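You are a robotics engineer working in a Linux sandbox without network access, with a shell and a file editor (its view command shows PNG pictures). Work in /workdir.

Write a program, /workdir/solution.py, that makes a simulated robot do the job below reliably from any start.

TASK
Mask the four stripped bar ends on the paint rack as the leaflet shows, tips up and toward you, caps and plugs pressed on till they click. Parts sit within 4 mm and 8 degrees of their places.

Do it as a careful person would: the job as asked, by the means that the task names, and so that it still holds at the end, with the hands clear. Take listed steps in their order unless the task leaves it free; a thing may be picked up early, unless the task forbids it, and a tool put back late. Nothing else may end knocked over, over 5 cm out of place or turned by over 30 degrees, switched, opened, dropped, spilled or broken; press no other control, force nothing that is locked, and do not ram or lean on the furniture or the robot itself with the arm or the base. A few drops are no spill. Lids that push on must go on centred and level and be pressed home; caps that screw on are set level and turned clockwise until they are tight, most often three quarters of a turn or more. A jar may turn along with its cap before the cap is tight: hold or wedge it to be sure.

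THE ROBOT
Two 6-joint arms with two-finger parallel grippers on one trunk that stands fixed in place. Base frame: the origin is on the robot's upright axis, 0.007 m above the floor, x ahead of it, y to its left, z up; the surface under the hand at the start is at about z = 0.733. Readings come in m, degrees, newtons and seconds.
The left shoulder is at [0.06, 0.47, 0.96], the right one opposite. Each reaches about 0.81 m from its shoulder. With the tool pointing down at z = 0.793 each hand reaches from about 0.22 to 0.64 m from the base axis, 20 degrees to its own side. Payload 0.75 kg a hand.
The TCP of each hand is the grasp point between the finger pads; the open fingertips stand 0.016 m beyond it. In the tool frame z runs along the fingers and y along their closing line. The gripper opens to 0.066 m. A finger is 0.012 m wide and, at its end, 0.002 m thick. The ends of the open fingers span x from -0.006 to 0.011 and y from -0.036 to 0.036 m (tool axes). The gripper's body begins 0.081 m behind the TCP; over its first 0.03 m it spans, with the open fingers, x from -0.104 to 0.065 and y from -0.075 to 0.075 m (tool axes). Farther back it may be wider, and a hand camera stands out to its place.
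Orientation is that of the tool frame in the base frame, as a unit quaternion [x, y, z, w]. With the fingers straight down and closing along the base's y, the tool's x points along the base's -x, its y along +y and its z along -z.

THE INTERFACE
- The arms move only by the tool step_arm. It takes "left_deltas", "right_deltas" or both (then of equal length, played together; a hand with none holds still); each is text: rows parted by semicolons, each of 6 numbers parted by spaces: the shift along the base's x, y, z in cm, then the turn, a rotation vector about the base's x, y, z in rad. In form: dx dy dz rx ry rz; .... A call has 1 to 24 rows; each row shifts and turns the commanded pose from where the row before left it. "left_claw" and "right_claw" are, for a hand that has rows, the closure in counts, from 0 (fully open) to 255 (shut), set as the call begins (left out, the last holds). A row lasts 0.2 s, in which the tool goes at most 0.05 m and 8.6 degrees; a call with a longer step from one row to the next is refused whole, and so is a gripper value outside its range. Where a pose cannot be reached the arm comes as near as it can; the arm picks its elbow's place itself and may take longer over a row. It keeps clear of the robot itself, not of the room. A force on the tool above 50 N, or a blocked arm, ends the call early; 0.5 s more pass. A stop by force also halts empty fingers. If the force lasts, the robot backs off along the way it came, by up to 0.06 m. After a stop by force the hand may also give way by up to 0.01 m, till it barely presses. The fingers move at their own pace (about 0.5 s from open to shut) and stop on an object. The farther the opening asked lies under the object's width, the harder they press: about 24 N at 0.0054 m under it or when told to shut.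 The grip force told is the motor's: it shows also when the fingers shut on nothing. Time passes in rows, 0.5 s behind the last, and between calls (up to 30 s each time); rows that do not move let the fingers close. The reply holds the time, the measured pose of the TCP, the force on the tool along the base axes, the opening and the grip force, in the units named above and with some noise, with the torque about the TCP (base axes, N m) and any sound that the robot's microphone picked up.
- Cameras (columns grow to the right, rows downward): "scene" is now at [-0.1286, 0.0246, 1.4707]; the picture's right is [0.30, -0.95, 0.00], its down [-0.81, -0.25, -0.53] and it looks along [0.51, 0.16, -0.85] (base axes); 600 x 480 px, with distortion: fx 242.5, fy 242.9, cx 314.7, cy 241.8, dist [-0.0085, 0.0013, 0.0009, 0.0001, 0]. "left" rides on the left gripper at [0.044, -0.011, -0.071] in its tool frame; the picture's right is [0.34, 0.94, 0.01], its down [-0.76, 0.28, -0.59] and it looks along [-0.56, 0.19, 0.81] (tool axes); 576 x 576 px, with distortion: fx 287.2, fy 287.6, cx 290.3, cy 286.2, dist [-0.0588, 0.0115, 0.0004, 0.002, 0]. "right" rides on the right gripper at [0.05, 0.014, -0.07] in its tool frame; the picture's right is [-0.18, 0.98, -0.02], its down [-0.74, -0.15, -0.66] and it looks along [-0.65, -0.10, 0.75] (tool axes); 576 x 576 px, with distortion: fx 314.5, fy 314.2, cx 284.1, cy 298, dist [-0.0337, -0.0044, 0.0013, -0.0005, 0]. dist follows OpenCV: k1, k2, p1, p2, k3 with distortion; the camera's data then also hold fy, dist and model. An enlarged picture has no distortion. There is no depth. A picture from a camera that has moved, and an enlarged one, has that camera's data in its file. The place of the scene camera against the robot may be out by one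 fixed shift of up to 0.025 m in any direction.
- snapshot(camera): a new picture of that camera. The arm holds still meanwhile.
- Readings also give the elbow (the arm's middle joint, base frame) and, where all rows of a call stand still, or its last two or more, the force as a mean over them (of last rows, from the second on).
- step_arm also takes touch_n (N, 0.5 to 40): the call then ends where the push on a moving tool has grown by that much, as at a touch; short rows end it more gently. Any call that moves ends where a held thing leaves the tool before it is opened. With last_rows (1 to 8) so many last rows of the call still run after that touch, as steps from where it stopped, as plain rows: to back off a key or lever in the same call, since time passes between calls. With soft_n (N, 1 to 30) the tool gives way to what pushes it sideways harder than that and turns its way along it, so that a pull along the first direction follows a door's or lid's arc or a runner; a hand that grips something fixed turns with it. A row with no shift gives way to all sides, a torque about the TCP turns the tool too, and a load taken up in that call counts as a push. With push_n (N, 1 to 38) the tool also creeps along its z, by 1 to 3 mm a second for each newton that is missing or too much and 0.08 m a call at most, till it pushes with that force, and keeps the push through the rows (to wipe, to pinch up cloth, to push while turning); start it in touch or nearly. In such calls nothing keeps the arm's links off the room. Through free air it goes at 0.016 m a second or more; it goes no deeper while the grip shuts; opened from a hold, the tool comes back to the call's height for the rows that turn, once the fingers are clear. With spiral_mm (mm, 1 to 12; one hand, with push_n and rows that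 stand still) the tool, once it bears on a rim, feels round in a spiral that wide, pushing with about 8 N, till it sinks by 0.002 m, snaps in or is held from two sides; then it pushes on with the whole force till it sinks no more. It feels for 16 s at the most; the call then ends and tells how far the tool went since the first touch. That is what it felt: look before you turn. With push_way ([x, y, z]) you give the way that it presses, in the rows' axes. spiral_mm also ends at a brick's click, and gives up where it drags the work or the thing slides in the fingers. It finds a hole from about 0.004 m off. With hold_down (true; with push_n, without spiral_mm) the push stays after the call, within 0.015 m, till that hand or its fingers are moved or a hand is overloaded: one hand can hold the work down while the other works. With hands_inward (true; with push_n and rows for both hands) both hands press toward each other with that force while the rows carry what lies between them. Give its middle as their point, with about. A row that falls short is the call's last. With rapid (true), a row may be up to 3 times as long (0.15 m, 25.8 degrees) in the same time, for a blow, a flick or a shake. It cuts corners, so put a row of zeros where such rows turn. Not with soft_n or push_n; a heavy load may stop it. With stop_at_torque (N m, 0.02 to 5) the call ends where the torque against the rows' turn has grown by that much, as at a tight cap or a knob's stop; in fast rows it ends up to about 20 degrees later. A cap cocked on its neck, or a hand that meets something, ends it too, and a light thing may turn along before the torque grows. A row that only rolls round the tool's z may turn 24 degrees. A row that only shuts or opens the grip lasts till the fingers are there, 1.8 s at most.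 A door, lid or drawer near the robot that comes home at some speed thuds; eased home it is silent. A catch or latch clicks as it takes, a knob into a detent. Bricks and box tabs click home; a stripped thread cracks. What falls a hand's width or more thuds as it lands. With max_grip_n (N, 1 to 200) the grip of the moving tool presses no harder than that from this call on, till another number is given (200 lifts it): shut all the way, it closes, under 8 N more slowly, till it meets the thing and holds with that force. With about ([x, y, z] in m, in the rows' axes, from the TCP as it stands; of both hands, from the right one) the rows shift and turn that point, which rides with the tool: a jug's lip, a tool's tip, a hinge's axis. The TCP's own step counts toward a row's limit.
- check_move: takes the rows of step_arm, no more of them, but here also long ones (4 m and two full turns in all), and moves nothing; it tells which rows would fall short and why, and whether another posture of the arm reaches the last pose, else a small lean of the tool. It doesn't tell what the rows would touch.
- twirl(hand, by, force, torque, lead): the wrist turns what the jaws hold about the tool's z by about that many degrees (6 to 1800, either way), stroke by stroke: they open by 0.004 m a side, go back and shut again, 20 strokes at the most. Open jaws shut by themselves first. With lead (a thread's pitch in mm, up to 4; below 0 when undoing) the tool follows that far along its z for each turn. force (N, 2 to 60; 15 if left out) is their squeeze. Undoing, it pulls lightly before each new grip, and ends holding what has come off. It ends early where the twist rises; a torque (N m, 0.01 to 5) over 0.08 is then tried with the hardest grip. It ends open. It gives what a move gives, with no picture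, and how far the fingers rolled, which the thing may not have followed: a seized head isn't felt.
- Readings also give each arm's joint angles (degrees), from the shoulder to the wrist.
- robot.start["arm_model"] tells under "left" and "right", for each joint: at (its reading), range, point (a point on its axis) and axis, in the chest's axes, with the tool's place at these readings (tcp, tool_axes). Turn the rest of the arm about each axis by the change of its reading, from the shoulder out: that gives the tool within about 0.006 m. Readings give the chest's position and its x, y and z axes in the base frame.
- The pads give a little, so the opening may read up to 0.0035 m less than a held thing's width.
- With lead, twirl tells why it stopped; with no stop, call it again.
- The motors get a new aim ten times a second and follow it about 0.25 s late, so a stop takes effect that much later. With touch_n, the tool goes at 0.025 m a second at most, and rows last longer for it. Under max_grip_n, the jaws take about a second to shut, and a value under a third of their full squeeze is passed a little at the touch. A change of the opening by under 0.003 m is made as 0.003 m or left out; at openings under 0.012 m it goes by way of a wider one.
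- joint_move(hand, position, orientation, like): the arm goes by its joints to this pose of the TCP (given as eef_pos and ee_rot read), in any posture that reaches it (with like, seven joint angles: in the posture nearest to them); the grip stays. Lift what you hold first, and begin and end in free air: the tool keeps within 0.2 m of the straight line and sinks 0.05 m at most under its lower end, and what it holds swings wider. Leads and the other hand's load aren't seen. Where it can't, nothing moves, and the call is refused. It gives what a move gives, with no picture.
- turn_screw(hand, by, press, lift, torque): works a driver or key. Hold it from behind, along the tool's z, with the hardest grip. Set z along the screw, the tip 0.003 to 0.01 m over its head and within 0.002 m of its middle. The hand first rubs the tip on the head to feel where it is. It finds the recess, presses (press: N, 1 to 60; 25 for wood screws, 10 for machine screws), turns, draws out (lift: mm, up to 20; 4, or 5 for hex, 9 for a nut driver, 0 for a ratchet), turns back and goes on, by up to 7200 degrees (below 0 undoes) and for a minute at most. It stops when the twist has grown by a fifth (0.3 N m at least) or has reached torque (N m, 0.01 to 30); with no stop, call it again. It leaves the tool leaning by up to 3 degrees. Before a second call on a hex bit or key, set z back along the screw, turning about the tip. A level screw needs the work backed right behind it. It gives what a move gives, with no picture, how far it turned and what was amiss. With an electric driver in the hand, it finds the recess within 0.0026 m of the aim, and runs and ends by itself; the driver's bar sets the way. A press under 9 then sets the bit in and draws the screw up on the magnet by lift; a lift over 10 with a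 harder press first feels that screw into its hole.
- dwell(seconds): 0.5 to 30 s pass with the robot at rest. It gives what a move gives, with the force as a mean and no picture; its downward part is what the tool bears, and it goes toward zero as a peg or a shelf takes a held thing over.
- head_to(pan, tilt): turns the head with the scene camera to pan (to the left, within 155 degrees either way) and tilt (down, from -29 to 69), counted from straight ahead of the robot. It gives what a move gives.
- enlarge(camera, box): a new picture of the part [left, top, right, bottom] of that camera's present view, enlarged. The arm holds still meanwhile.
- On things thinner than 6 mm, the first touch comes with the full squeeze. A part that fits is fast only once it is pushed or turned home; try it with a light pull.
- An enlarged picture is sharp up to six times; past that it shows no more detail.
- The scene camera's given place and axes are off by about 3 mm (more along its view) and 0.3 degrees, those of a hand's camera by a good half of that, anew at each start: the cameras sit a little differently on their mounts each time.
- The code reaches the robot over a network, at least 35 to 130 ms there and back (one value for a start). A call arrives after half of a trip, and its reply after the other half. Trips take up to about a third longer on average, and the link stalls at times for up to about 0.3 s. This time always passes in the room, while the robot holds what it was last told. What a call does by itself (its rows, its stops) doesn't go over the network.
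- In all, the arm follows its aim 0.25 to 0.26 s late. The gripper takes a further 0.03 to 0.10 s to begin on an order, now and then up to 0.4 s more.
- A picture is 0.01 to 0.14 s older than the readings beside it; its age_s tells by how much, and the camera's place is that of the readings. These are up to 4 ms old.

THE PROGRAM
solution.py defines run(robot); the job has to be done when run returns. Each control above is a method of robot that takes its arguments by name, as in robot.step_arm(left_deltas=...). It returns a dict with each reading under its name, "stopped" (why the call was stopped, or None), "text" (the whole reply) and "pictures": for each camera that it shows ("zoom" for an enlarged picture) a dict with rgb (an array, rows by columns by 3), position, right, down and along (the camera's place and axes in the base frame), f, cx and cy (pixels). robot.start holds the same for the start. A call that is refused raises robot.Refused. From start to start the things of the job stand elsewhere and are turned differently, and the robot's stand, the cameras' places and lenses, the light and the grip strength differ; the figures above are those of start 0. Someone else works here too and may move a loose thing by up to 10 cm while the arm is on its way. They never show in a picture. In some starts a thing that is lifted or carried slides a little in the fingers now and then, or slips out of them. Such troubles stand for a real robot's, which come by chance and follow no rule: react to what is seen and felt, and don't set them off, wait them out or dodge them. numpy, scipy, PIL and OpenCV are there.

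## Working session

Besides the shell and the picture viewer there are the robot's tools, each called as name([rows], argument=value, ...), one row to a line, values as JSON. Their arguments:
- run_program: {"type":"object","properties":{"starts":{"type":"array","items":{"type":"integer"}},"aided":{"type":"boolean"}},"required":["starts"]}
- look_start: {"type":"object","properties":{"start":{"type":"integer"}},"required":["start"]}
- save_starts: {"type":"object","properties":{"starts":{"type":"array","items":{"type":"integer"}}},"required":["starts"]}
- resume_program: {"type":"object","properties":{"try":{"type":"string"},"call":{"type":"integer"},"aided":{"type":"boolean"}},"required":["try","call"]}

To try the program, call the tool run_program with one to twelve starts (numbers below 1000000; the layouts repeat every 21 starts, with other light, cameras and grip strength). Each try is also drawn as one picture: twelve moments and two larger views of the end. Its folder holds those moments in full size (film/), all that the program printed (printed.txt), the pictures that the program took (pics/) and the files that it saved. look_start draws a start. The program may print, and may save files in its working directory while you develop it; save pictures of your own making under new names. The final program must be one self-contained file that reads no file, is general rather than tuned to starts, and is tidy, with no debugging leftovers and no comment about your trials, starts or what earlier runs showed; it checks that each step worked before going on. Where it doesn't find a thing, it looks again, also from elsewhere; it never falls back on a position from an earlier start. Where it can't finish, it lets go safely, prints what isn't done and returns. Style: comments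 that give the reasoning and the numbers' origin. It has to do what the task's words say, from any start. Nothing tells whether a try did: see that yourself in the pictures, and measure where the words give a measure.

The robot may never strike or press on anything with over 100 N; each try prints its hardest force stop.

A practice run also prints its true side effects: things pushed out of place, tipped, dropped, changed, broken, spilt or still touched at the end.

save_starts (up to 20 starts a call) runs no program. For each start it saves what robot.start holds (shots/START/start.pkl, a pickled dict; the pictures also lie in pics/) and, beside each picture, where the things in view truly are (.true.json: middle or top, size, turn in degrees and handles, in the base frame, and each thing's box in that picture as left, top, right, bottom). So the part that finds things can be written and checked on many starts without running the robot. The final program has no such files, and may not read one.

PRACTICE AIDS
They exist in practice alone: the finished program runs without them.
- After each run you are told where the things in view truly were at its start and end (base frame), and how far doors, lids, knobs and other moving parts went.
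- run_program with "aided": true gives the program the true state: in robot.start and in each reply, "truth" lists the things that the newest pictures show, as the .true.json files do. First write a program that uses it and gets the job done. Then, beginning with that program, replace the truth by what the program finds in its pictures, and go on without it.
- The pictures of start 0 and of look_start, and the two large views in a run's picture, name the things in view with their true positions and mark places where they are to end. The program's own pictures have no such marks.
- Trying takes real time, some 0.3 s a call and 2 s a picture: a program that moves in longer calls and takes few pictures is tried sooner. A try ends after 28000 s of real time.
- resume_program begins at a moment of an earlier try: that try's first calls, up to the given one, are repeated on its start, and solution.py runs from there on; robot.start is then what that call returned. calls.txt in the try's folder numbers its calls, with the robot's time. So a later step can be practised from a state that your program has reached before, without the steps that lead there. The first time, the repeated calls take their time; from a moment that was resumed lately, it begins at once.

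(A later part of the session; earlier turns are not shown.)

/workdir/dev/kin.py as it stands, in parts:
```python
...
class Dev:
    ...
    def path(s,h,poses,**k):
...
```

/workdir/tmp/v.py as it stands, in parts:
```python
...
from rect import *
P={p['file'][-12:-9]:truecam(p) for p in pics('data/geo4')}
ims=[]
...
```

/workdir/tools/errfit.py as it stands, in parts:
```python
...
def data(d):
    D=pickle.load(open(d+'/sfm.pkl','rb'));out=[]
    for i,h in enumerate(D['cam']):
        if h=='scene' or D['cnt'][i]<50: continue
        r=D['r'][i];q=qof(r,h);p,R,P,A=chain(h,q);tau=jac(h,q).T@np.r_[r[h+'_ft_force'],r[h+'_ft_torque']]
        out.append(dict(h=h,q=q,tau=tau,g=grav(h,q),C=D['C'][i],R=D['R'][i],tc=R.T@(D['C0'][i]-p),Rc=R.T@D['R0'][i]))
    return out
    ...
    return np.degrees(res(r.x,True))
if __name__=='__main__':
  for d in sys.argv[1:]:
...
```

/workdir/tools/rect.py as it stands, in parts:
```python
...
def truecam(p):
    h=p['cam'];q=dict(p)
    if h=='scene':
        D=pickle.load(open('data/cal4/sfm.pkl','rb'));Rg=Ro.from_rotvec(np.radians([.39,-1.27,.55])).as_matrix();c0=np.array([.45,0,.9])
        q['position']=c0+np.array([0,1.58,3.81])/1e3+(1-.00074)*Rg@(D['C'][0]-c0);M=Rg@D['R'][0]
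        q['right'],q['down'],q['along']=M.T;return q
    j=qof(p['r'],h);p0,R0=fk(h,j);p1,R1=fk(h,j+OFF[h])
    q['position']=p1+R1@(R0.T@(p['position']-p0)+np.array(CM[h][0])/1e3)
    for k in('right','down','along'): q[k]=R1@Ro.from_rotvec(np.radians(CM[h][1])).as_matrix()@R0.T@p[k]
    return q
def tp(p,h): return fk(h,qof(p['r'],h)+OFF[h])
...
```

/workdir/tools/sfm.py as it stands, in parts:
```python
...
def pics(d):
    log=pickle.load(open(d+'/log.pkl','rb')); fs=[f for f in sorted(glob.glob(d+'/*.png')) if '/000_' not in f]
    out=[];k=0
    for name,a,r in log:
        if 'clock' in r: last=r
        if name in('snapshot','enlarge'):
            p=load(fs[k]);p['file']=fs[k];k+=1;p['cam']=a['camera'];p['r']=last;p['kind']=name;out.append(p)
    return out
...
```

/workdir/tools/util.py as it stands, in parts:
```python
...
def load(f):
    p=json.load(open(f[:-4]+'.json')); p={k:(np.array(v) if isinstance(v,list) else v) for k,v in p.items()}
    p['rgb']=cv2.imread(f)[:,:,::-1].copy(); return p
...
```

View /workdir/tmp/m.png

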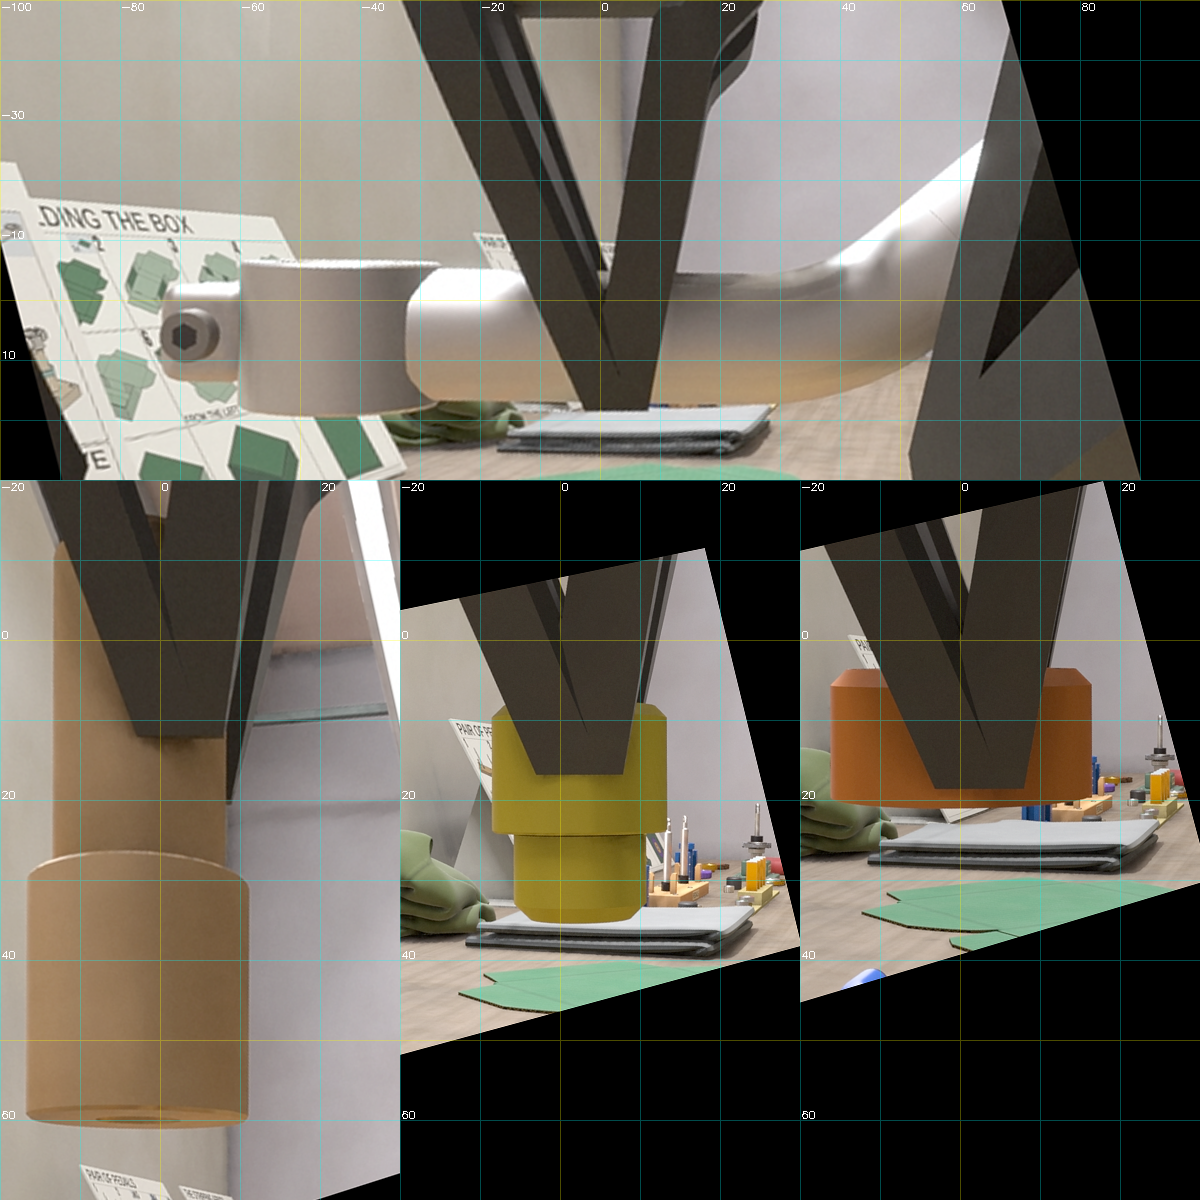

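View /workdir/tmp/a.png

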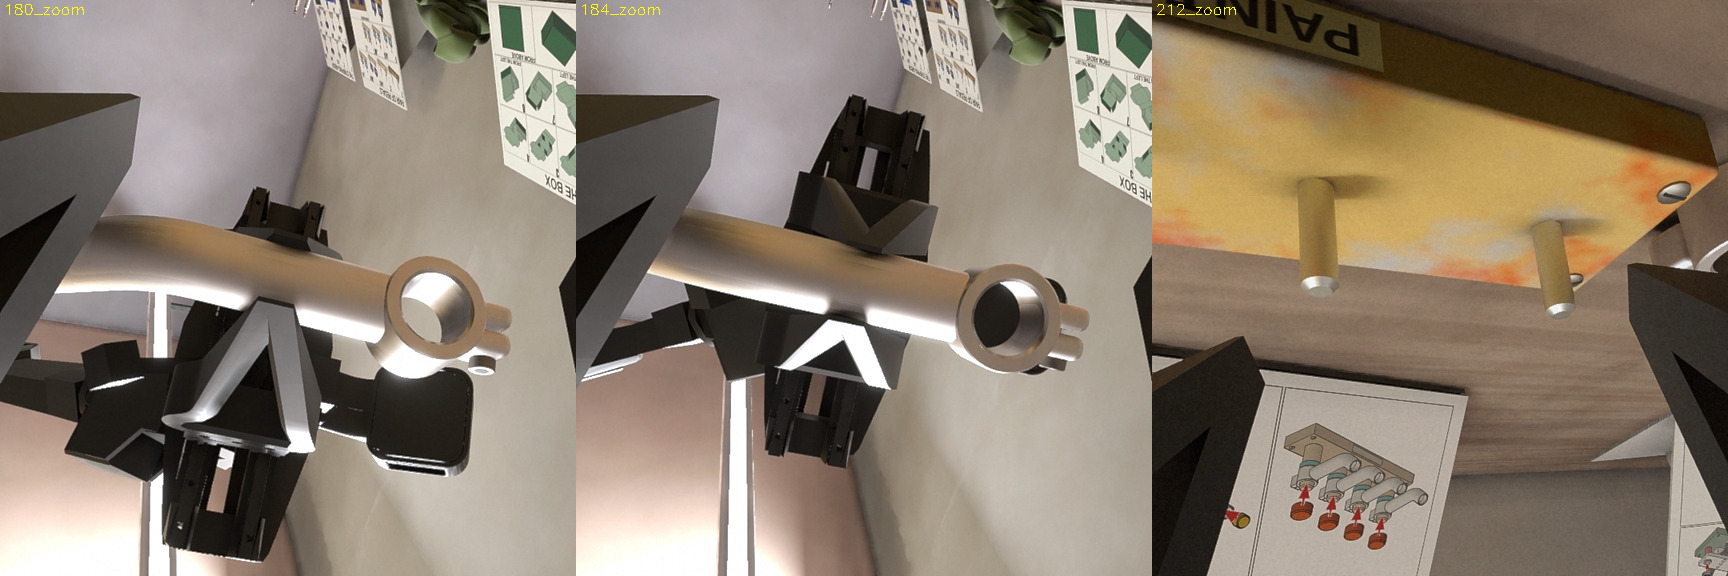

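```bash
cd /workdir; cat > src/a_base.py <<'E'
import cv2
import numpy as np
from scipy.spatial import ConvexHull

MM = 1e-3
DEG = np.pi / 180
EX, EY, EZ = np.eye(3)


# ---------------------------------------------------------------- geometry

def unit(v):
    return v / np.maximum(np.linalg.norm(v, axis=-1, keepdims=True), 1e-12)


def rot(vector):
    """Rotation matrix of a rotation vector."""
    return cv2.Rodrigues(np.array(vector, float))[0]


def rotvec(R):
    """Rotation vector of a rotation matrix."""
    return cv2.Rodrigues(np.array(R[:3, :3]))[0].ravel()


def skew(v):
    return np.array([[0, -v[2], v[1]], [v[2], 0, -v[0]], [-v[1], v[0], 0]])


def frame(p=(0, 0, 0), R=np.eye(3)):
    T = np.eye(4)
    T[:3, :3], T[:3, 3] = R, p
    return T


def inverse(T):
    return frame(-T[:3, :3].T @ T[:3, 3], T[:3, :3].T)


def apply(T, points):
    return points @ T[:3, :3].T + T[:3, 3]


def shifted(T, shift):
    return frame(T[:3, 3] + shift, T[:3, :3])


def nudged(T, twist):
    """T shifted by twist[:3] and turned about its own origin by twist[3:]."""
    return frame(T[:3, 3] + twist[:3], rot(twist[3:]) @ T[:3, :3])


def twist_between(A, B):
    """The twist that nudges A into B."""
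    return np.concatenate([B[:3, 3] - A[:3, 3], rotvec(B[:3, :3] @ A[:3, :3].T)])


def lever(arm):
    """Carries a twist over to a point that lies `arm` away."""
    L = np.eye(6)
    L[:3, 3:] = -skew(arm)
    return L


def both(R):
    """Turns a twist's two halves by R."""
    B = np.zeros((6, 6))
    B[:3, :3] = B[3:, 3:] = R[:3, :3]
    return B


def spread(mm, degrees):
    """Covariance of a twist from its standard deviations."""
    return np.diag(np.r_[np.ones(3) * mm * MM, np.ones(3) * degrees * DEG] ** 2)


def heading(v):
    return np.arctan2(v[..., 1], v[..., 0])


def angle_between(a, b):
    return np.arccos(np.clip(unit(a) @ unit(b), -1, 1))


def wrapped(angle):
    return (angle + np.pi) % (2 * np.pi) - np.pi


E
cat > src/b_shape.py <<'E'
# ---------------------------------------------------------------- shapes

def behind_hull(planes, eye, points):
    """Which points a convex body (rows n, d with n.x + d <= 0) hides from the eye."""
    start = points @ planes[:, :3].T + planes[:, 3]
    rate = (eye - points) @ planes[:, :3].T + 1e-12
    cut = -start / rate
    return np.where(rate < 0, cut, 0).max(1, initial=0) < np.where(rate > 0, cut, 1).min(1, initial=1)


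class Shape:
    """A thing's edges, and the tubes and blocks that can hide them. Built in mm, kept in m."""

    def __init__(self, spacing=2.5):
        self.spacing = spacing
        self.edges = np.zeros((0, 7))  # point, tangent, radius (> 0: a cylinder's outline)
        self.tubes = np.zeros((0, 9))  # start, axis, length, outer and inner radius
        self.blocks = []

    def _edge(self, points, tangents, radius=0.0):
        rows = np.c_[points * MM, tangents + 0 * points, np.full(len(points), radius * MM)]
        self.edges = np.vstack([self.edges, rows])

    def line(self, a, b, radius=0.0):
        a, b = np.array(a, float), np.array(b, float)
        n = max(1, round(np.linalg.norm(b - a) / self.spacing))
        self._edge(a + np.outer((np.arange(n) + .5) / n, b - a), unit(b - a), radius)
        return self

    def circles(self, *radius_height, origin=(0, 0, 0), axis=EZ):
        across = np.cross(EY, axis)
        for radius, height in radius_height:
            n = max(12, round(2 * np.pi * radius / self.spacing))
            angle = (np.arange(n) + .5)[:, None] * 2 * np.pi / n
            out = np.cos(angle) * across + np.sin(angle) * EY
            self._edge(origin + height * axis + radius * out, np.cross(axis, out))
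        return self

    def tube(self, low, high, outer, inner=0.0, origin=(0, 0, 0), axis=EZ, outline=True):
        a, b = origin + low * axis, origin + high * axis
        if outline:
            self.line(a, b, outer).line(b, a, outer)
        # A little undersize, so that a body doesn't hide its own edges.
        sizes = [high - low - .2, outer - .1, inner and inner + .1]
        self.tubes = np.vstack([self.tubes, np.r_[(a + .1 * axis) * MM, axis, np.array(sizes) * MM]])
        return self

    def block(self, half_x, half_y, height):
        corners = np.array([[1, 1, 0], [-1, 1, 0], [-1, -1, 0], [1, -1, 0]]) * [half_x, half_y, 0]
        for a, b in zip(corners, np.roll(corners, 1, 0)):
            self.line(a, b).line(a + height * EZ, b + height * EZ)
        offsets = (.1 - np.array([half_x, half_y, height, half_x, half_y, 0])) * MM
        self.blocks.append(np.c_[np.vstack([np.eye(3), -np.eye(3)]), offsets])
        return self

    def hides(self, eye, points):
        """Which points this shape hides from the eye (all in the shape's frame)."""
        start, axis = self.tubes[:, :3], self.tubes[:, 3:6]
        length, outer, inner = self.tubes[:, 6:].T
        ray = eye - points
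        along = points @ axis.T - (start * axis).sum(1)
        rate = ray @ axis.T + 1e-12
        a = (ray * ray).sum(1)[:, None] - rate ** 2 + 1e-12
        b = (points * ray).sum(1)[:, None] - ray @ start.T - along * rate
        c = ((points[:, None] - start) ** 2).sum(2) - along ** 2
        nearest, miss = -b / a, c - b * b / a
        in_wall = np.sqrt(np.maximum(outer ** 2 - miss, 0) / a)
        in_bore = np.sqrt(np.maximum(inner ** 2 - miss, 0) / a)
        ends = -along / rate, (length - along) / rate
        enter = np.maximum(np.maximum(np.minimum(*ends), nearest - in_wall), 0)
        leave = np.minimum(np.minimum(np.maximum(*ends), nearest + in_wall), 1)
        hidden = ((enter < leave) & ((enter < nearest - in_bore) | (leave > nearest + in_bore))).any(1)
        for planes in self.blocks:
            hidden |= behind_hull(planes, eye, points)
        return hidden

    def edge_points(self, eye):
        points, tangents, radius = self.edges[:, :3], self.edges[:, 3:6], self.edges[:, 6:]
        toward = eye - points
        toward -= tangents * (toward * tangents).sum(1, keepdims=True)
        cos = np.minimum(radius / np.linalg.norm(toward, axis=1, keepdims=True), 1)
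        toward = unit(toward)
        return points + radius * (cos * toward + np.sqrt(1 - cos ** 2) * np.cross(tangents, toward))

    def outline(self, eye):
        """Points and tangents of the edges that show from the eye."""
        points = self.edge_points(eye)
        shown = ~self.hides(eye, points)
        return points[shown], self.edges[shown, 3:6]


E
cat > src/d_picture.py <<'E'
# ---------------------------------------------------------------- pictures

def edge_field(image):
    """Direction of the colour edge at each pixel, as (cos, sin) of twice its normal's angle.

    The length saturates toward 1 from about 2.5 grey levels a pixel, a few times the grain,
    so that faint and strong edges count alike and clutter averages out to zero.
    """
    smooth = cv2.GaussianBlur(image.astype(np.float32), (0, 0), .8)
    gx = cv2.Sobel(smooth, -1, 1, 0, scale=1 / 8)
    gy = cv2.Sobel(smooth, -1, 0, 1, scale=1 / 8)
    xx, yy, xy = (cv2.transform(g, np.ones((1, 3))) for g in (gx * gx, gy * gy, gx * gy))
    norm = xx + yy + 3 * 2.5 ** 2
    return (xx - yy) / norm, 2 * xy / norm


def sample(image, pixels):
    """Image values at pixel positions of any shape (..., 2)."""
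    grid = pixels.reshape(len(pixels), -1, 2).astype(np.float32)
    values = cv2.remap(image, grid, None, cv2.INTER_LINEAR, borderMode=cv2.BORDER_REPLICATE)
    return values.reshape(pixels.shape[:-1] + image.shape[2:])


def peaks(scores, floor, apart):
    """Local maxima above floor as (score, column, row), best first."""
    top = cv2.dilate(scores, np.ones((2 * apart + 1,) * 2))
    rows, columns = np.nonzero((scores >= top) & (scores > floor))
    return sorted(zip(scores[rows, columns], columns, rows), reverse=True)


class Picture:
    """An undistorted picture. Poses in here are a shape's pose in the camera's frame,
    with lengths divided by the things' common scale, which one picture cannot tell."""

    def __init__(self, camera, data):
        self.camera = camera
        self.rgb = np.ascontiguousarray(data["rgb"], np.uint8)
        self.smooth = cv2.GaussianBlur(self.rgb.astype(np.float32), (0, 0), .8)
        self.f = data["f"]
        self.centre = np.array([data["cx"], data["cy"]])
        self.size = np.array(self.rgb.shape[1::-1])
        self.covers = []  # (owner, function of points in the camera's frame): what may hide things

    def project(self, points):
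        return self.f * points[..., :2] / np.maximum(points[..., 2:], 1e-3) + self.centre

    def inside(self, pixels, border=4):
        return ((pixels > border) & (pixels < self.size - 1 - border)).all(-1)

    def shows(self, points, owner=None):
        shown = self.inside(self.project(points)) & (points[:, 2] > .01)
        for other, hides in self.covers:
            if other is not owner and shown.any():
                shown[shown] = ~hides(points[shown])
        return shown

    def outline(self, shape, pose, owner=None):
        """Visible edge points (shape's frame), their pixels and their normals in the picture."""
        points, tangents = shape.outline(inverse(pose)[:3, 3])
        placed = apply(pose, points)
        shown = self.shows(placed, owner)
        pixels = self.project(placed[shown])
        run = unit(self.project(placed[shown] + 1e-4 * tangents[shown] @ pose[:3, :3].T) - pixels)
        return points[shown], pixels, run[:, ::-1] * [1, -1]

    def shift_scores(self, pixels, normals, reach, pixels_per_mm):
        """How well an outline agrees with the picture's edges for each shift up to `reach` pixels.

        Works at 2 pixels a mm at most, where the models' small errors don't matter.
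        Returns the scores and the size of their cells in pixels.
        """
        step = max(1.0, pixels_per_mm / 2)
        cells = int(reach / step) + 1
        origin = pixels.min(0) - (cells + 4) * step
        at = np.round((pixels - origin) / step).astype(int)
        source = cv2.blur(self.rgb, (int(step) | 1,) * 2)
        patch = cv2.warpAffine(source, np.c_[np.eye(2) * step, origin], tuple(map(int, at.max(0) + cells + 5)),
                               flags=cv2.INTER_LINEAR | cv2.WARP_INVERSE_MAP, borderMode=cv2.BORDER_REPLICATE)
        cos, sin = edge_field(patch)
        scores = np.zeros((2 * cells + 1,) * 2, np.float32)
        for (u, v), (nx, ny) in zip(at.tolist(), normals.tolist()):
            window = slice(v - cells, v + cells + 1), slice(u - cells, u + cells + 1)
            scores += (nx * nx - ny * ny) * cos[window] + 2 * nx * ny * sin[window]
        return scores / len(at), step

    def nearest_edges(self, pixels, normals, reach, width):
        """Offset along each normal to the likeliest edge within reach, and that edge's clearness (0..1)."""
        offsets = np.arange(-int(reach) - 2, int(reach) + 3.0)
        along = np.linspace(-width, width, 5)[:, None] * (normals[:, None, None, ::-1] * [1, -1])
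        strip = sample(self.smooth, pixels[:, None, None] + offsets[:, None, None] * normals[:, None, None] + along)
        profile = strip.mean(2)
        slope = np.linalg.norm(profile[:, 2:] - profile[:, :-2], axis=2) / 2
        before, here, after = slope[:, :-2], slope[:, 1:-1], slope[:, 2:]
        offsets = offsets[2:-2]
        merit = ((here >= before) & (here > after)) * np.sqrt(here) * np.exp(-(offsets / reach) ** 2)
        pick = np.arange(len(pixels)), merit.argmax(1)
        before, here, after = before[pick], here[pick], after[pick]
        fraction = np.clip((after - before) / np.maximum(4 * here - 2 * before - 2 * after, 1e-6), -.5, .5)
        return offsets[pick[1]] + fraction, (merit[pick] > 0) * here ** 2 / (here ** 2 + 2.5 ** 2)

    def fit(self, shape, pose, freedom, owner=None):
        """Pull a nearly right pose onto the picture's edges; freedom is the covariance of its twist."""
        total = np.zeros(6)
        for slack in (2.2, 1.6, 1.2, 1.0, 1.0):
            points, pixels, normals = self.outline(shape, pose, owner)
            if len(points) < 12:
                return None
            placed = apply(pose, points)
            per_mm = self.f * MM / placed[:, 2].mean()
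            # Edges scatter by about 0.4 pixels, and the models are good to about 0.1 mm.
            sigma = np.hypot(.4, .1 * per_mm)
            offset, clear = self.nearest_edges(pixels, normals, 3.5 * sigma * slack, max(1.0, per_mm))
            pull = np.c_[normals * self.f, -(normals * (pixels - self.centre)).sum(1)] / placed[:, 2:]
            A = np.c_[pull, np.cross(placed - pose[:3, 3], pull)] / sigma
            offset /= sigma
            step = np.zeros(6)
            for soft in (3.0, 2.0, 1.5):
                weight = clear / (1 + ((offset - A @ step) / (soft * slack)) ** 2) ** 2
                information = A.T @ (A * weight[:, None])
                step = np.linalg.solve(np.eye(6) + freedom @ information, freedom @ A.T @ (weight * offset) - total)
            total += step
            pose = nudged(pose, step)
        left = offset - A @ step
        quality = np.mean(clear * np.exp(-(left / 1.5) ** 2 / 2))
        return Sighting(pose, information, A.T @ (weight * left), quality, len(points), placed.mean(0))


class Sighting:
    """A shape's fitted pose in one picture, with how firmly the picture holds each direction."""

    def __init__(self, pose, information, pull, quality, count, middle):
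        self.pose, self.quality, self.count = pose, quality, count
        # Shading and blur shift all edges of an outline together, which no number of points
        # averages out: about 0.1 mm across the view, 0.7 % in distance and 0.5 degrees.
        bias = spread(.1, .5)
        bias[:3, :3] += np.outer(middle, middle) * .007 ** 2 + np.eye(3) * (middle @ middle) * 2e-4 ** 2
        carry = lever(pose[:3, 3] - middle)
        damping = np.linalg.inv(np.eye(6) + information @ carry @ bias @ carry.T)
        self.information, self.pull = damping @ information, damping @ pull


E
cat > tools/lib.py <<'E'
import sys,glob; sys.path[:0]=['/workdir/tools','/workdir/dev']
def src(*names):
    g={}
    for f in sorted(glob.glob('/workdir/src/*.py')):
        if not names or f.split('/')[-1][0] in names[0]: exec(compile(open(f).read(),f,'exec'),g)
    g.pop('__builtins__');return g
E
cat > tools/shapefit.py <<'E'
from lib import *
from rect import *
globals().update(src('abd'))
import builtins
def spindle(r=13.7,h=29,ru=10.8,H=70.7,c=2,cr=2): return Shape().circles((r,0),(r,h),(ru,h),(ru,H-c),(ru-cr,H)).tube(0,h,r).tube(h,H-c,ru).tube(H-c-1,H,ru-cr,outline=False)
def collar(r=16.25,h=8.7,ri=11.2,c=1.): return Shape().circles((r,0),(r,h),(ri+c,h),(ri,h-c),(ri,c),(ri+c,0)).tube(0,h,r,ri+c).tube(c,h-c,r,ri,outline=False)
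def cap(r=16.25,h=15.7,c=2,cr=2): return Shape().circles((r,0),(r,h-c),(r-cr,h)).tube(0,h-c,r).tube(0,h,r-cr,outline=False)
def plug(r=10.95,H=26.5,h=11,rs=8.2,c=1.5,cs=1.5,hs=2.): return Shape().circles((rs-cs,0),(rs,hs),(r,h),(rs,h),(r,H-c),(r-c,H)).tube(hs,h,rs).tube(h,H-c,r).tube(0,H,rs-cs,outline=False).tube(h,H,r-c,outline=False)
def bar(R=16.25,ri=11.3,h=22.5,rt=10.9,zt=11.2,L=70,Rb=45,a=39,L2=20,rb=8.7):
    s=Shape().circles((R,0),(R,h),(ri,h),(ri,0)).tube(0,h,R,ri).tube(16,L,rt,origin=zt*EZ,axis=EX)
    pt=lambda t:np.array([L+Rb*np.sin(t),0,zt+Rb*(1-np.cos(t))]);ts=np.linspace(0,a*DEG,6)
    for t0,t1 in zip(ts,ts[1:]): d=pt(t1)-pt(t0);s.tube(0,np.linalg.norm(d),rt,origin=pt(t0),axis=unit(d))
    ax=np.array([np.cos(a*DEG),0,np.sin(a*DEG)]);s.tip=pt(ts[-1])+L2*ax
    return s.tube(0,L2,rt,origin=pt(ts[-1]),axis=ax).circles((rt,L2),(rb,L2),origin=pt(ts[-1]),axis=ax)
def rack(hx=31,hy=125,h=16,pitch=60,rp=3.9,hp=21,c=1.2,x0=0.):
    s=Shape(4).block(hx,hy,h);s.spacing=2.5
    for i in range(4): o=np.array([x0,(i-1.5)*pitch,h]);s.tube(0,hp-c,rp,origin=o).circles((rp,hp-c),(rp-c,hp),origin=o)
    return s
def undist(p):
    if 'dist' in p and np.any(p['dist']):
        K=np.array([[p['f'],0,p['cx']],[0,p['fy'],p['cy']],[0,0,1]]);K2=K.copy();K2[1,1]=p['f'];p=dict(p,rgb=cv2.undistort(p['rgb'],K,np.array(p['dist'],float),None,K2));del p['dist'],p['fy']
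    return p
def mk(p):
    p=undist(p);v=Picture(p['cam'],p);v.T=frame(p['position'],Ro.from_matrix(np.c_[p['right'],p['down'],p['along']]).as_matrix());v.p=p;return v
def draw(v,shape,pose,size=400,txt='',owner=None):
    _,px,n=v.outline(shape,pose,owner);c=(px.min(0)+px.max(0))/2;w=(px.max(0)-px.min(0)).max()*1.25;k=size/w
    im=cv2.warpAffine(v.rgb,np.c_[np.eye(2)*k,size/2-c*k],(size,size),flags=cv2.INTER_CUBIC);im=(255*(im/255.)**.75).astype(np.uint8)
    for u in (px-c)*k+size/2: cv2.circle(im,tuple(int(a) for a in u*16),12,(0,255,0),-1,cv2.LINE_AA,4)
    cv2.putText(im,txt,(2,12),0,.45,(255,255,255));return im
def sheet(ims,cols,f='tmp/m.png'):
    ims=ims+[ims[0]*0]*(-len(ims)%cols);cv2.imwrite(f,np.vstack([np.hstack(ims[i:i+cols]) for i in range(0,len(ims),cols)])[:,:,::-1])
def locate(v,shape,pose,mm=6,free=spread(3,2)):
    pts,px,n=v.outline(shape,pose)
    if len(px)<30: return None
    z=apply(pose,pts)[:,2].mean();ppm=v.f*MM/z;sc,st=v.shift_scores(px,n,mm*ppm,ppm);pk=peaks(sc,-1,2)[0]
    d=(np.array(pk[1:])-len(sc)//2)*st;s=v.fit(shape,shifted(pose,np.r_[d*z/v.f,0]),free)
    if s: s.score=pk[0]
    return s
def fitshape(fn,groups,fix=(),cam=spread(.4,.1),obj=spread(5,2),init={},qmin=.3,pri={}):
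    import inspect
    par={k:float(v.default) for k,v in inspect.signature(fn).parameters.items()};par.update(init);names=[k for k in par if k not in fix];p0=dict(par)
    obs=[]
    for g,(T,vs) in enumerate(groups):
        for v in vs:
            s=locate(v,fn(**par),inverse(v.T)@T)
            if s and s.quality>qmin: obs.append([g,v,s.pose])
    n=len(names);G=len(groups);Ts=[T for T,_ in groups]
    for it,slack in enumerate((3,3,2,2,1.5,1,1,1)):
        sh=fn(**par);dsh=[]
        for k in names:
            for e in(1e-4,-1e-4):
                s2=fn(**dict(par,**{k:par[k]+e}))
                if len(s2.edges)==len(sh.edges): dsh.append((s2,e));break
        N=n+6*G+6*len(obs);H=np.zeros((N,N));b=np.zeros(N)
        for i,k in enumerate(names): w=pri.get(k,3)**-2;H[i,i]+=w;b[i]+=w*(p0[k]-par[k])
        for g in range(G): I=n+6*g+np.arange(6);W=np.linalg.inv(obj);H[np.ix_(I,I)]+=W;b[I]+=W@twist_between(Ts[g],groups[g][0])
        for j,(g,v,pose) in enumerate(obs):
            eye=inverse(pose)[:3,3];allp=sh.edge_points(eye);m=~sh.hides(eye,allp)&v.shows(apply(pose,allp));pts,px,nr=v.outline(sh,pose);pl=apply(pose,pts);ppm=v.f*MM/pl[:,2].mean();sg=np.hypot(.4,.1*ppm)
            off,cl=v.nearest_edges(px,nr,3.5*sg*slack,max(1,ppm));pull=np.c_[nr*v.f,-(nr*(px-v.centre)).sum(1)]/pl[:,2:]
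            A=np.c_[np.array([(((s2.edge_points(eye)-allp)[m]/e)@pose[:3,:3].T*pull).sum(1) for s2,e in dsh]).T,pull,np.cross(pl-pose[:3,3],pull)]/sg;off/=sg
            w=cl/(1+(off/(2*slack))**2)**2;J=n+6*G+6*j+np.arange(6);I=np.r_[np.arange(n),J];H[np.ix_(I,I)]+=A.T@(A*w[:,None]);b[I]+=A.T@(w*off)
            e=twist_between(pose,inverse(v.T)@Ts[g]);Lv=lever(pose[:3,3]);W=np.linalg.inv(Lv@cam@Lv.T);A=np.c_[-both(v.T.T),np.eye(6)];I=np.r_[n+6*g+np.arange(6),J];H[np.ix_(I,I)]+=A.T@W@A;b[I]+=A.T@W@e
        x=np.linalg.solve(H,b)
        for i,k in enumerate(names): par[k]+=x[i]
        for g in range(G): Ts[g]=nudged(Ts[g],x[n+6*g:][:6])
        for j,o in enumerate(obs): o[2]=nudged(o[2],x[n+6*G+6*j:][:6])
    sd=np.sqrt(np.diag(np.linalg.inv(H))[:n]);print(fn.__name__,len(obs),' '.join('%s=%.2f(%.2f)'%(k,par[k],s) for k,s in zip(names,sd)))
    for T in Ts: print('  ',(T[:3,3]*1e3).round(1),(T[:3,2]/DEG)[:2].round(1),(heading(T[:3,0])/DEG).round(1))
    sh=fn(**par);obs.sort(key=lambda o:o[2][2,3]/o[1].f);return sh,[draw(v,sh,pose,330,v.p['file'][-13:-4]) for g,v,pose in obs[:5]]
if __name__=='__main__':
    V={p['file'][-12:-9]:mk(truecam(p)) for p in pics('data/geo4')};C=[mk(truecam(p)) for p in pics('data/cal4') if p['cam']!='scene'][::2]
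    for v in list(V.values())+C:
        dark=cv2.dilate(cv2.morphologyEx((v.smooth.max(2)<58).astype(np.uint8),cv2.MORPH_OPEN,np.ones((15,15))),np.ones((11,11)))
        v.covers=[(1,lambda P,v=v,dark=dark:sample(dark,v.project(P))>0)]
    zt=.7412;on=lambda x,y,z=0,a=0:frame([x,y,zt+z],rot(EZ*a*DEG));g=lambda *n:[V[k] for k in n]
    def held(n,x,z,a=0): return frame(*tp(V[n].p,'right'))@frame([x*MM,0,z*MM],rot(EX*np.pi)),g(n)
    ims=[]
    ims+=fitshape(spindle,[(on(.427,-.416),g('089','096')+C),(on(.426,-.184),C),(on(.466,.162),C),held('107',-2.5,59.5),held('104',-2.5,59.5)],('r',),init=dict(r=13.7*.992))[1]
    ims+=fitshape(collar,[(on(.438,-.229),g('008','015')+C),(on(.407,-.143),C)])[1]
    ims+=fitshape(cap,[(on(.314,-.299),g('045','051')+C),(on(.472,-.118),C)])[1]
    ims+=fitshape(plug,[held(k,2.3,35) for k in('144','146','149','141')]+[(on(.338,.002,.005),g('130'))],('r',),init=dict(r=10.95*.992))[1]
    bb=lambda x,y,a:on(x,y,0,a)@frame([-.05,0,0])
    sh,i=fitshape(bar,[(bb(.492,-.294,180),g('164','169')+C),(bb(.563,.028,155),C),(bb(.576,.122,152),C),(bb(.472,-.375,166),C)]+[held(k,-43.5,17) for k in('176','180','184')],qmin=.25,pri=dict(Rb=10,L=6,L2=6));ims+=i;print(sh.tip)
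    sheet(ims,5)
E
export OMP_NUM_THREADS=1; time python tools/shapefit.py
```

```text
Traceback (most recent call last):
  File "/workdir/tools/shapefit.py", line 78, in <module>
    ims+=fitshape(spindle,[(on(.427,-.416),g('089','096')+C),(on(.426,-.184),C),(on(.466,.162),C),held('107',-2.5,59.5),held('104',-2.5,59.5)],('r',),init=dict(r=13.7*.992))[1]
         ~~~~~~~~^^^^^^^^^^^^^^^^^^^^^^^^^^^^^^^^^^^^^^^^^^^^^^^^^^^^^^^^^^^^^^^^^^^^^^^^^^^^^^^^^^^^^^^^^^^^^^^^^^^^^^^^^^^^^^^^^^^^^^^^^^^^^^^^^^^^^^^^^^^^^^^^^^^^^^^^^^^^
  File "/workdir/tools/shapefit.py", line 45, in fitshape
    s=locate(v,fn(**par),inverse(v.T)@T)
  File "/workdir/tools/shapefit.py", line 33, in locate
    pts,px,n=v.outline(shape,pose)
             ~~~~~~~~~^^^^^^^^^^^^
  File "/workdir/src/d_picture.py", line 59, in outline
    points, tangents = shape.outline(inverse(pose)[:3, 3])
                       ~~~~~~~~~~~~~^^^^^^^^^^^^^^^^^^^^^^
  File "/workdir/src/b_shape.py", line 87, in outline
    points = self.edge_points(eye)
  File "/workdir/src/b_shape.py", line 80, in edge_points
    toward -= tangents * (toward * tangents).sum(1, keepdims=True)
                         ~~~~~~~~~~~~~~~~~~~~~~~^^^^^^^^^^^^^^^^^^
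KeyError: '__builtins__'

real	0m3.646s
user	0m2.994s
sys	0m0.799s
```

View /workdir/tmp/m.png

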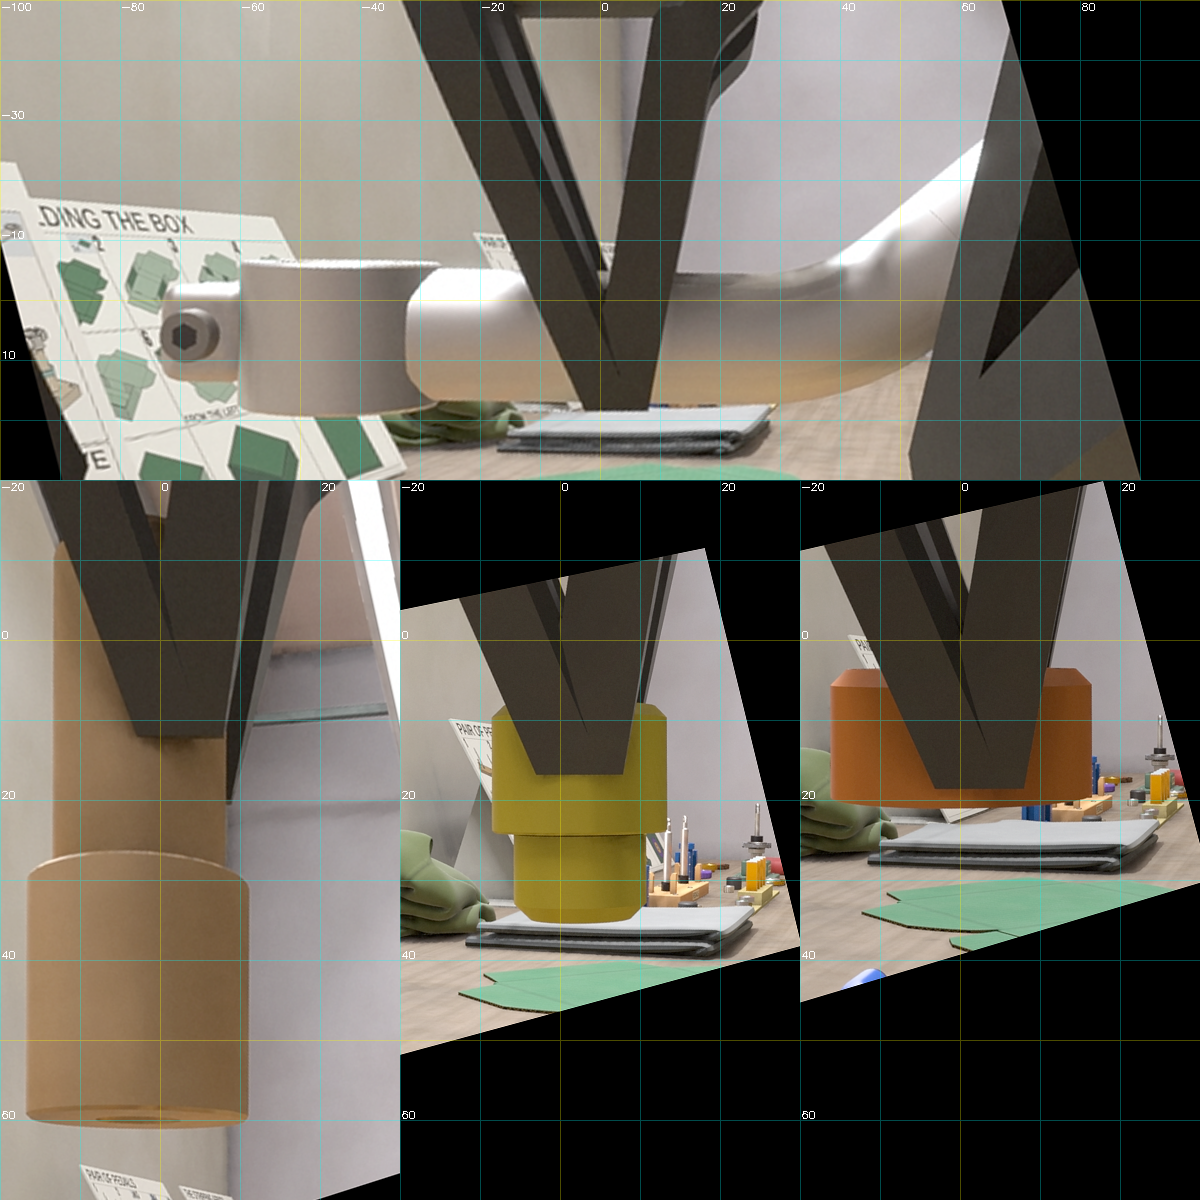

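```bash
cd /workdir; sed -i "s/g.pop('__builtins__');return g/return {k:v for k,v in g.items() if not k.startswith('__')}/" tools/lib.py; export OMP_NUM_THREADS=1; rm tmp/m.png; time python tools/shapefit.py 2>&1 | grep -v '\^\^'
```

```text
spindle 58 h=28.73(0.04) ru=10.50(0.01) H=70.46(0.06) c=2.26(0.03) cr=1.64(0.02)
   [ 429.6 -414.1  742. ] [-0.3 -0. ] 0.0
   [ 427.6 -182.3  741.8] [-0.1 -0.1] 0.1
   [466.4 164.6 742.2] [-0.2 -0.2] 0.2
   [406.6 -28.2 879.5] [-0.   0.6] -179.7
   [406.7 -27.7 879.9] [-0.3  1.4] -179.7
collar 36 r=15.97(0.02) h=8.02(0.04) ri=11.08(0.02) c=0.08(0.02)
   [ 440.3 -227.6  741.8] [-0.5 -0.4] 0.0
   [ 408.1 -140.9  741.9] [-0.3 -0.3] -0.0
cap 33 r=15.98(0.02) h=16.05(0.05) c=2.31(0.04) cr=1.33(0.02)
   [ 315.5 -297.7  741.3] [ 1.2 -0. ] -0.0
   [ 473.1 -116.2  741.2] [ 0.2 -0.1] 0.1
plug 5 H=26.48(0.08) h=10.65(0.05) rs=8.21(0.02) c=1.48(0.02) cs=2.01(0.04) hs=1.92(0.04)
   [397.3 -28.1 913.4] [ 1.5 -1. ] 179.7
   [397.3 -29.1 914.1] [1.7 0.1] 179.7
   [398.2  -4.6 926.4] [ -0.3 -41.2] 179.3
   [341.1   8.  866.3] [-0.8 -1.1] 159.4
   [339.4   2.7 745.5] [-0.3  0.1] 0.0
bar 101 R=15.98(0.01) ri=10.96(0.01) h=21.64(0.04) rt=10.68(0.01) zt=10.60(0.05) L=68.56(0.20) Rb=39.02(0.53) a=40.19(0.09) L2=24.88(0.22) rb=8.59(0.01)
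   [ 537.6 -293.   743.4] [-1.  -0.1] 179.5
   [602.8  11.5 743.2] [-1.1  0. ] 154.9
   [614.7 104.2 742.8] [-1.   0.2] 151.7
   [ 516.7 -384.9  742.9] [-0.9  0.1] 165.3
   [442.8 -22.6 927.7] [-1.1  0.2] -177.9
   [446.2 -20.5 935.3] [ -1.4 -40.5] 178.2
   [446.9 -18.3 938.2] [ -1.6 -52. ] 178.1
[112.74059578   0.          35.86740075]
real	0m7.563s
user	0m7.237s
sys	0m0.548s
```

View /workdir/tmp/m.png

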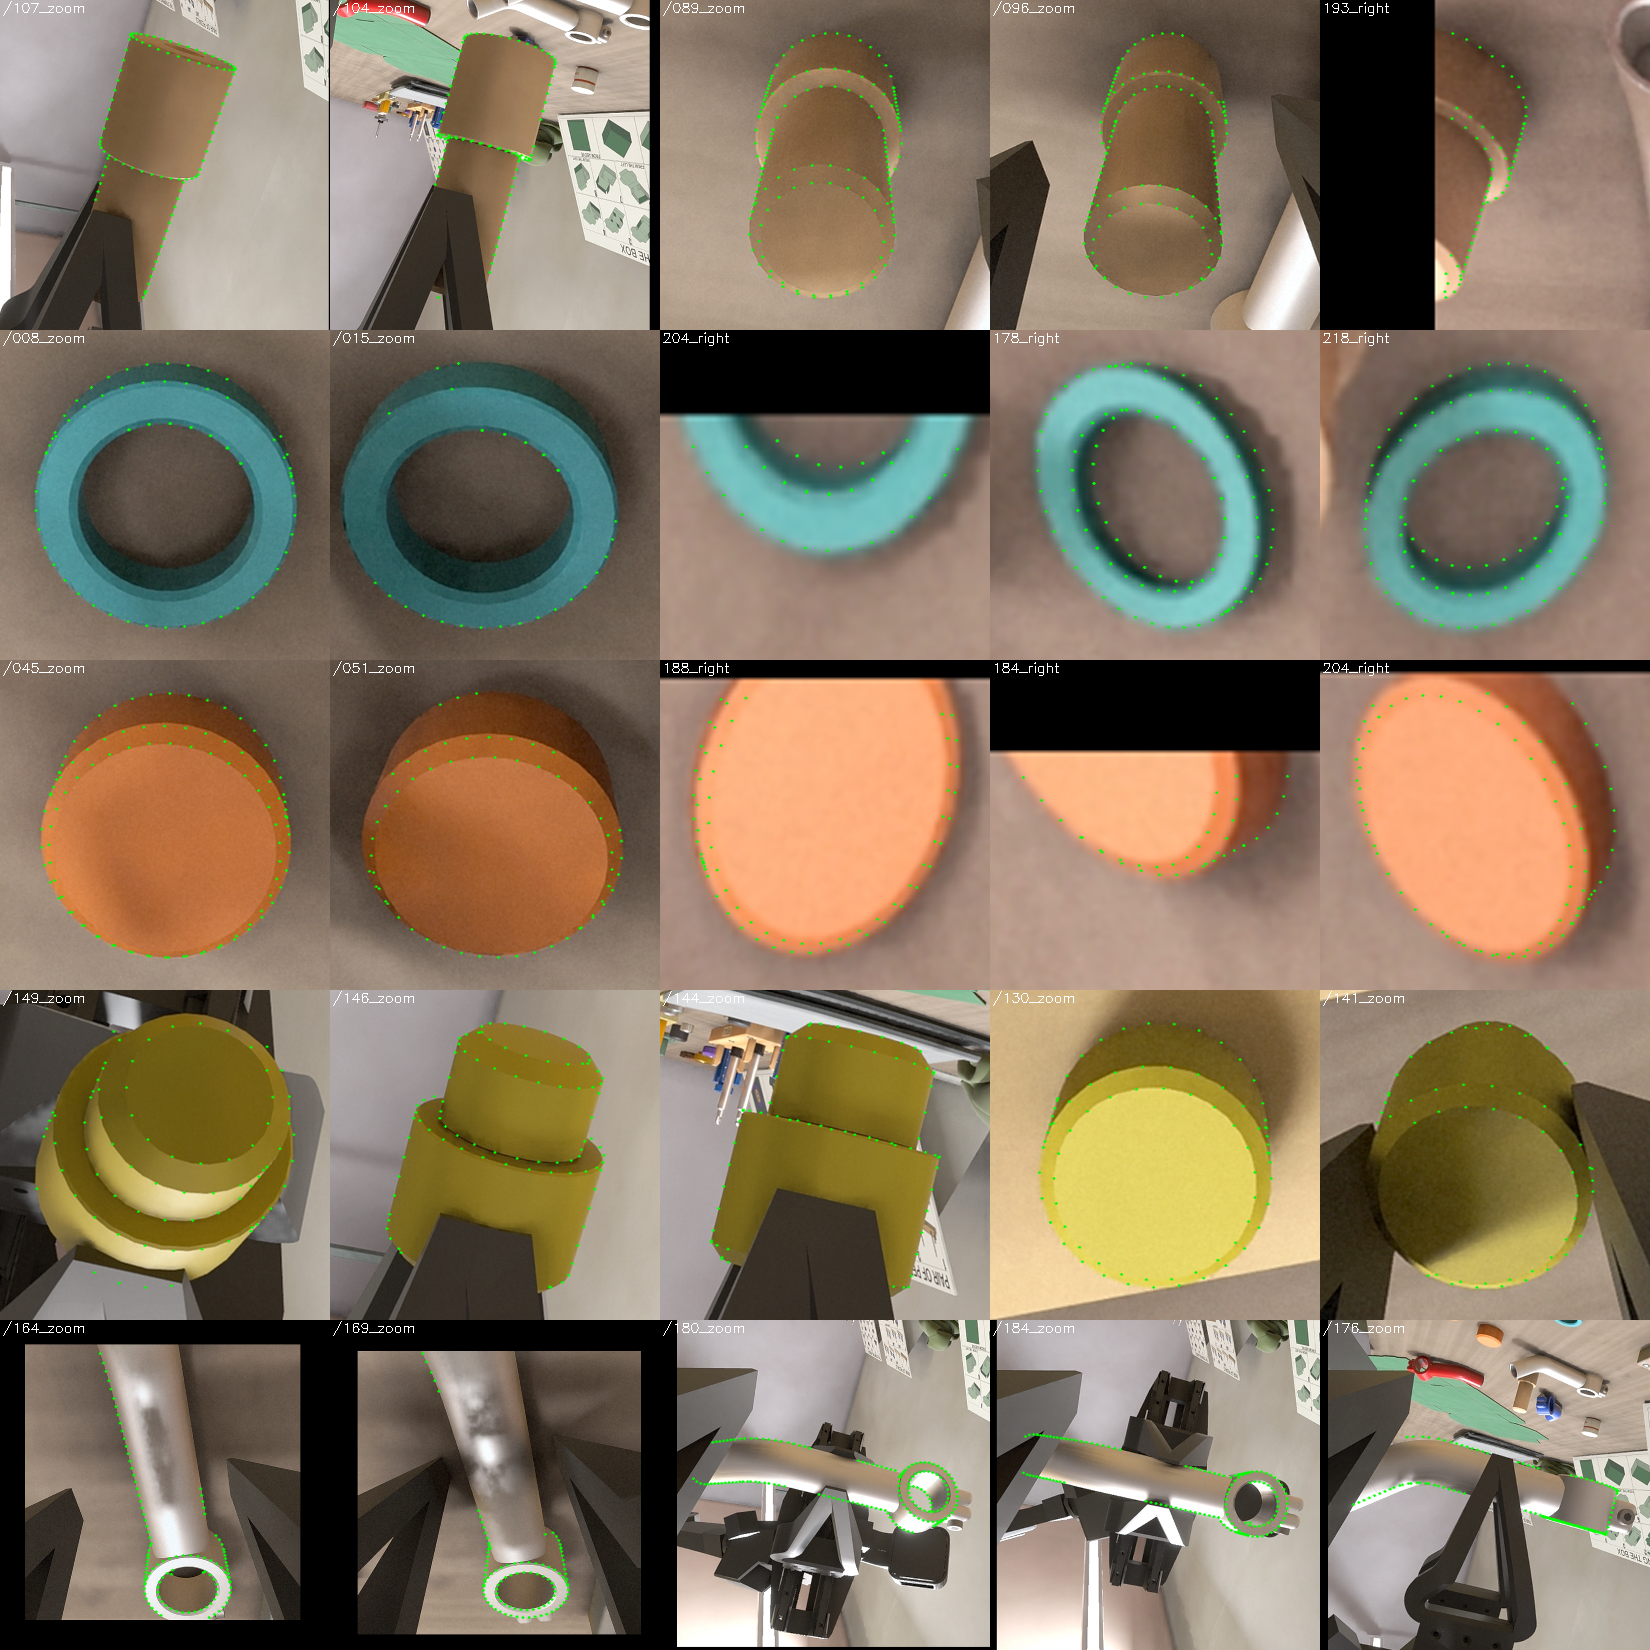

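```bash
cd /workdir; cat > tmp/f2.py <<'E'
import sys;sys.path.insert(0,'tools')
from shapefit import *
V={p['file'][-12:-9]:mk(truecam(p)) for p in pics('data/geo4')};C=[mk(truecam(p)) for p in pics('data/cal4') if p['cam']!='scene']
for v in list(V.values())+C:
    dark=cv2.dilate(cv2.morphologyEx((v.smooth.max(2)<50).astype(np.uint8),cv2.MORPH_OPEN,np.ones((21,21))),np.ones((11,11)))
    v.covers=[(1,lambda P,v=v,dark=dark:sample(dark,v.project(P))>0)]
for k in('008','015','164','169'): V[k].covers=[]
zt=.7418;on=lambda x,y,z=0,a=0:frame([x,y,zt+z],rot(EZ*a*DEG));g=lambda *n:[V[k] for k in n]
def held(n,x,z,a=0): return frame(*tp(V[n].p,'right'))@frame([x*MM,0,z*MM],rot(EX*np.pi)),g(n)
def bp(f,u,v,z):
    p=load(f);d=p['along']+(u-p['cx'])/p['f']*p['right']+(v-p['cy'])/p['f']*p['down'];return p['position']+d*(z-p['position'][2])/d[2]
def bpv(v,u,w,z): d=v.T[:3,:3]@np.r_[(np.array([u,w])-v.centre)/v.f,1];return v.T[:3,3]+d*(z-v.T[2,3])/d[2]
a=bp('data/survey4/005_zoom.png',354,210,zt+.014);b=bp('data/survey4/006_zoom.png',148,238,zt+.014);print(a,b,bpv(V['212'],163,183,zt+.014),bpv(V['212'],396,227,zt+.014))
ims=[]
ims+=fitshape(collar,[(on(.44,-.2276),g('008','015'))],('r',),init=dict(r=16.03,h=8.5,ri=11,c=1.1),obj=spread(1,.2))[1]
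sh,i=fitshape(bar,[(on(.5376,-.293,0,179.5),g('164','169')+C),(on(.6028,.0115,0,155),C),(on(.6147,.1042,0,152),C),(on(.5167,-.385,0,165.3),C)]+[held(k,-43.5,18) for k in('176','178','180','184')],qmin=.25,init=dict(R=16,ri=11,h=23.5,rt=10.7,zt=11.75,L=68.5,Rb=39,a=40,L2=25),pri=dict(Rb=10,L=6,L2=6));ims+=i[:3];print(sh.tip)
c=bpv(V['212'],396,227,zt+.014)+(b-a)/2;yaw=heading(a-b)/DEG-90
ims+=fitshape(rack,[(on(c[0],c[1],0,yaw),g('204','208','212')+C)],init=dict(h=14,pitch=np.linalg.norm(a-b)/3e-3,hx=29,hy=118),qmin=.1)[1]
sheet(ims,5)
E
export OMP_NUM_THREADS=1; rm tmp/m.png; time python tmp/f2.py 2>&1 | grep -v '\^\^'
```

```text
[ 0.62198674 -0.04147646  0.7558    ] [ 0.58971561 -0.22324972  0.7558    ] [ 0.59403373 -0.11217812  0.7558    ] [ 0.60711412 -0.04865299  0.7558    ]
collar 2 h=8.48(0.08) ri=10.97(0.02) c=0.95(0.02)
   [ 440.  -227.8  741.9] [0. 0.] -0.0
bar 205 R=15.93(0.01) ri=10.98(0.01) h=22.01(0.03) rt=10.64(0.00) zt=10.87(0.03) L=68.33(0.14) Rb=38.79(0.36) a=40.24(0.06) L2=25.07(0.15) rb=8.52(0.01)
   [ 537.  -292.4  743.8] [-1.2 -0.2] 179.5
   [602.3  11.7 743.3] [-1.2  0.1] 154.9
   [614.4 104.4 743.1] [-1.1  0. ] 151.7
   [ 516.5 -384.8  742.9] [-1.2  0.1] 165.3
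   [446.1 -31.  927.3] [-0.8  0.3] 177.9
   [446.5 -31.7 927.5] [-1.4  3.1] 178.7
   [446.1 -20.1 935.1] [ -1.3 -40.7] 178.3
   [445.4 -15.9 937.6] [ -2.3 -53.3] 177.2
[112.5246327    0.          36.24681334]
rack 70 hx=29.05(0.02) hy=117.63(0.05) h=11.99(0.03) pitch=61.03(0.02) rp=3.87(0.01) hp=22.69(0.04) c=1.44(0.02) x0=-0.61(0.03)
   [ 586.9 -141.5  745.4] [ 0.  -0.1] -10.2
real	0m11.661s
user	0m11.251s
sys	0m0.618s
```

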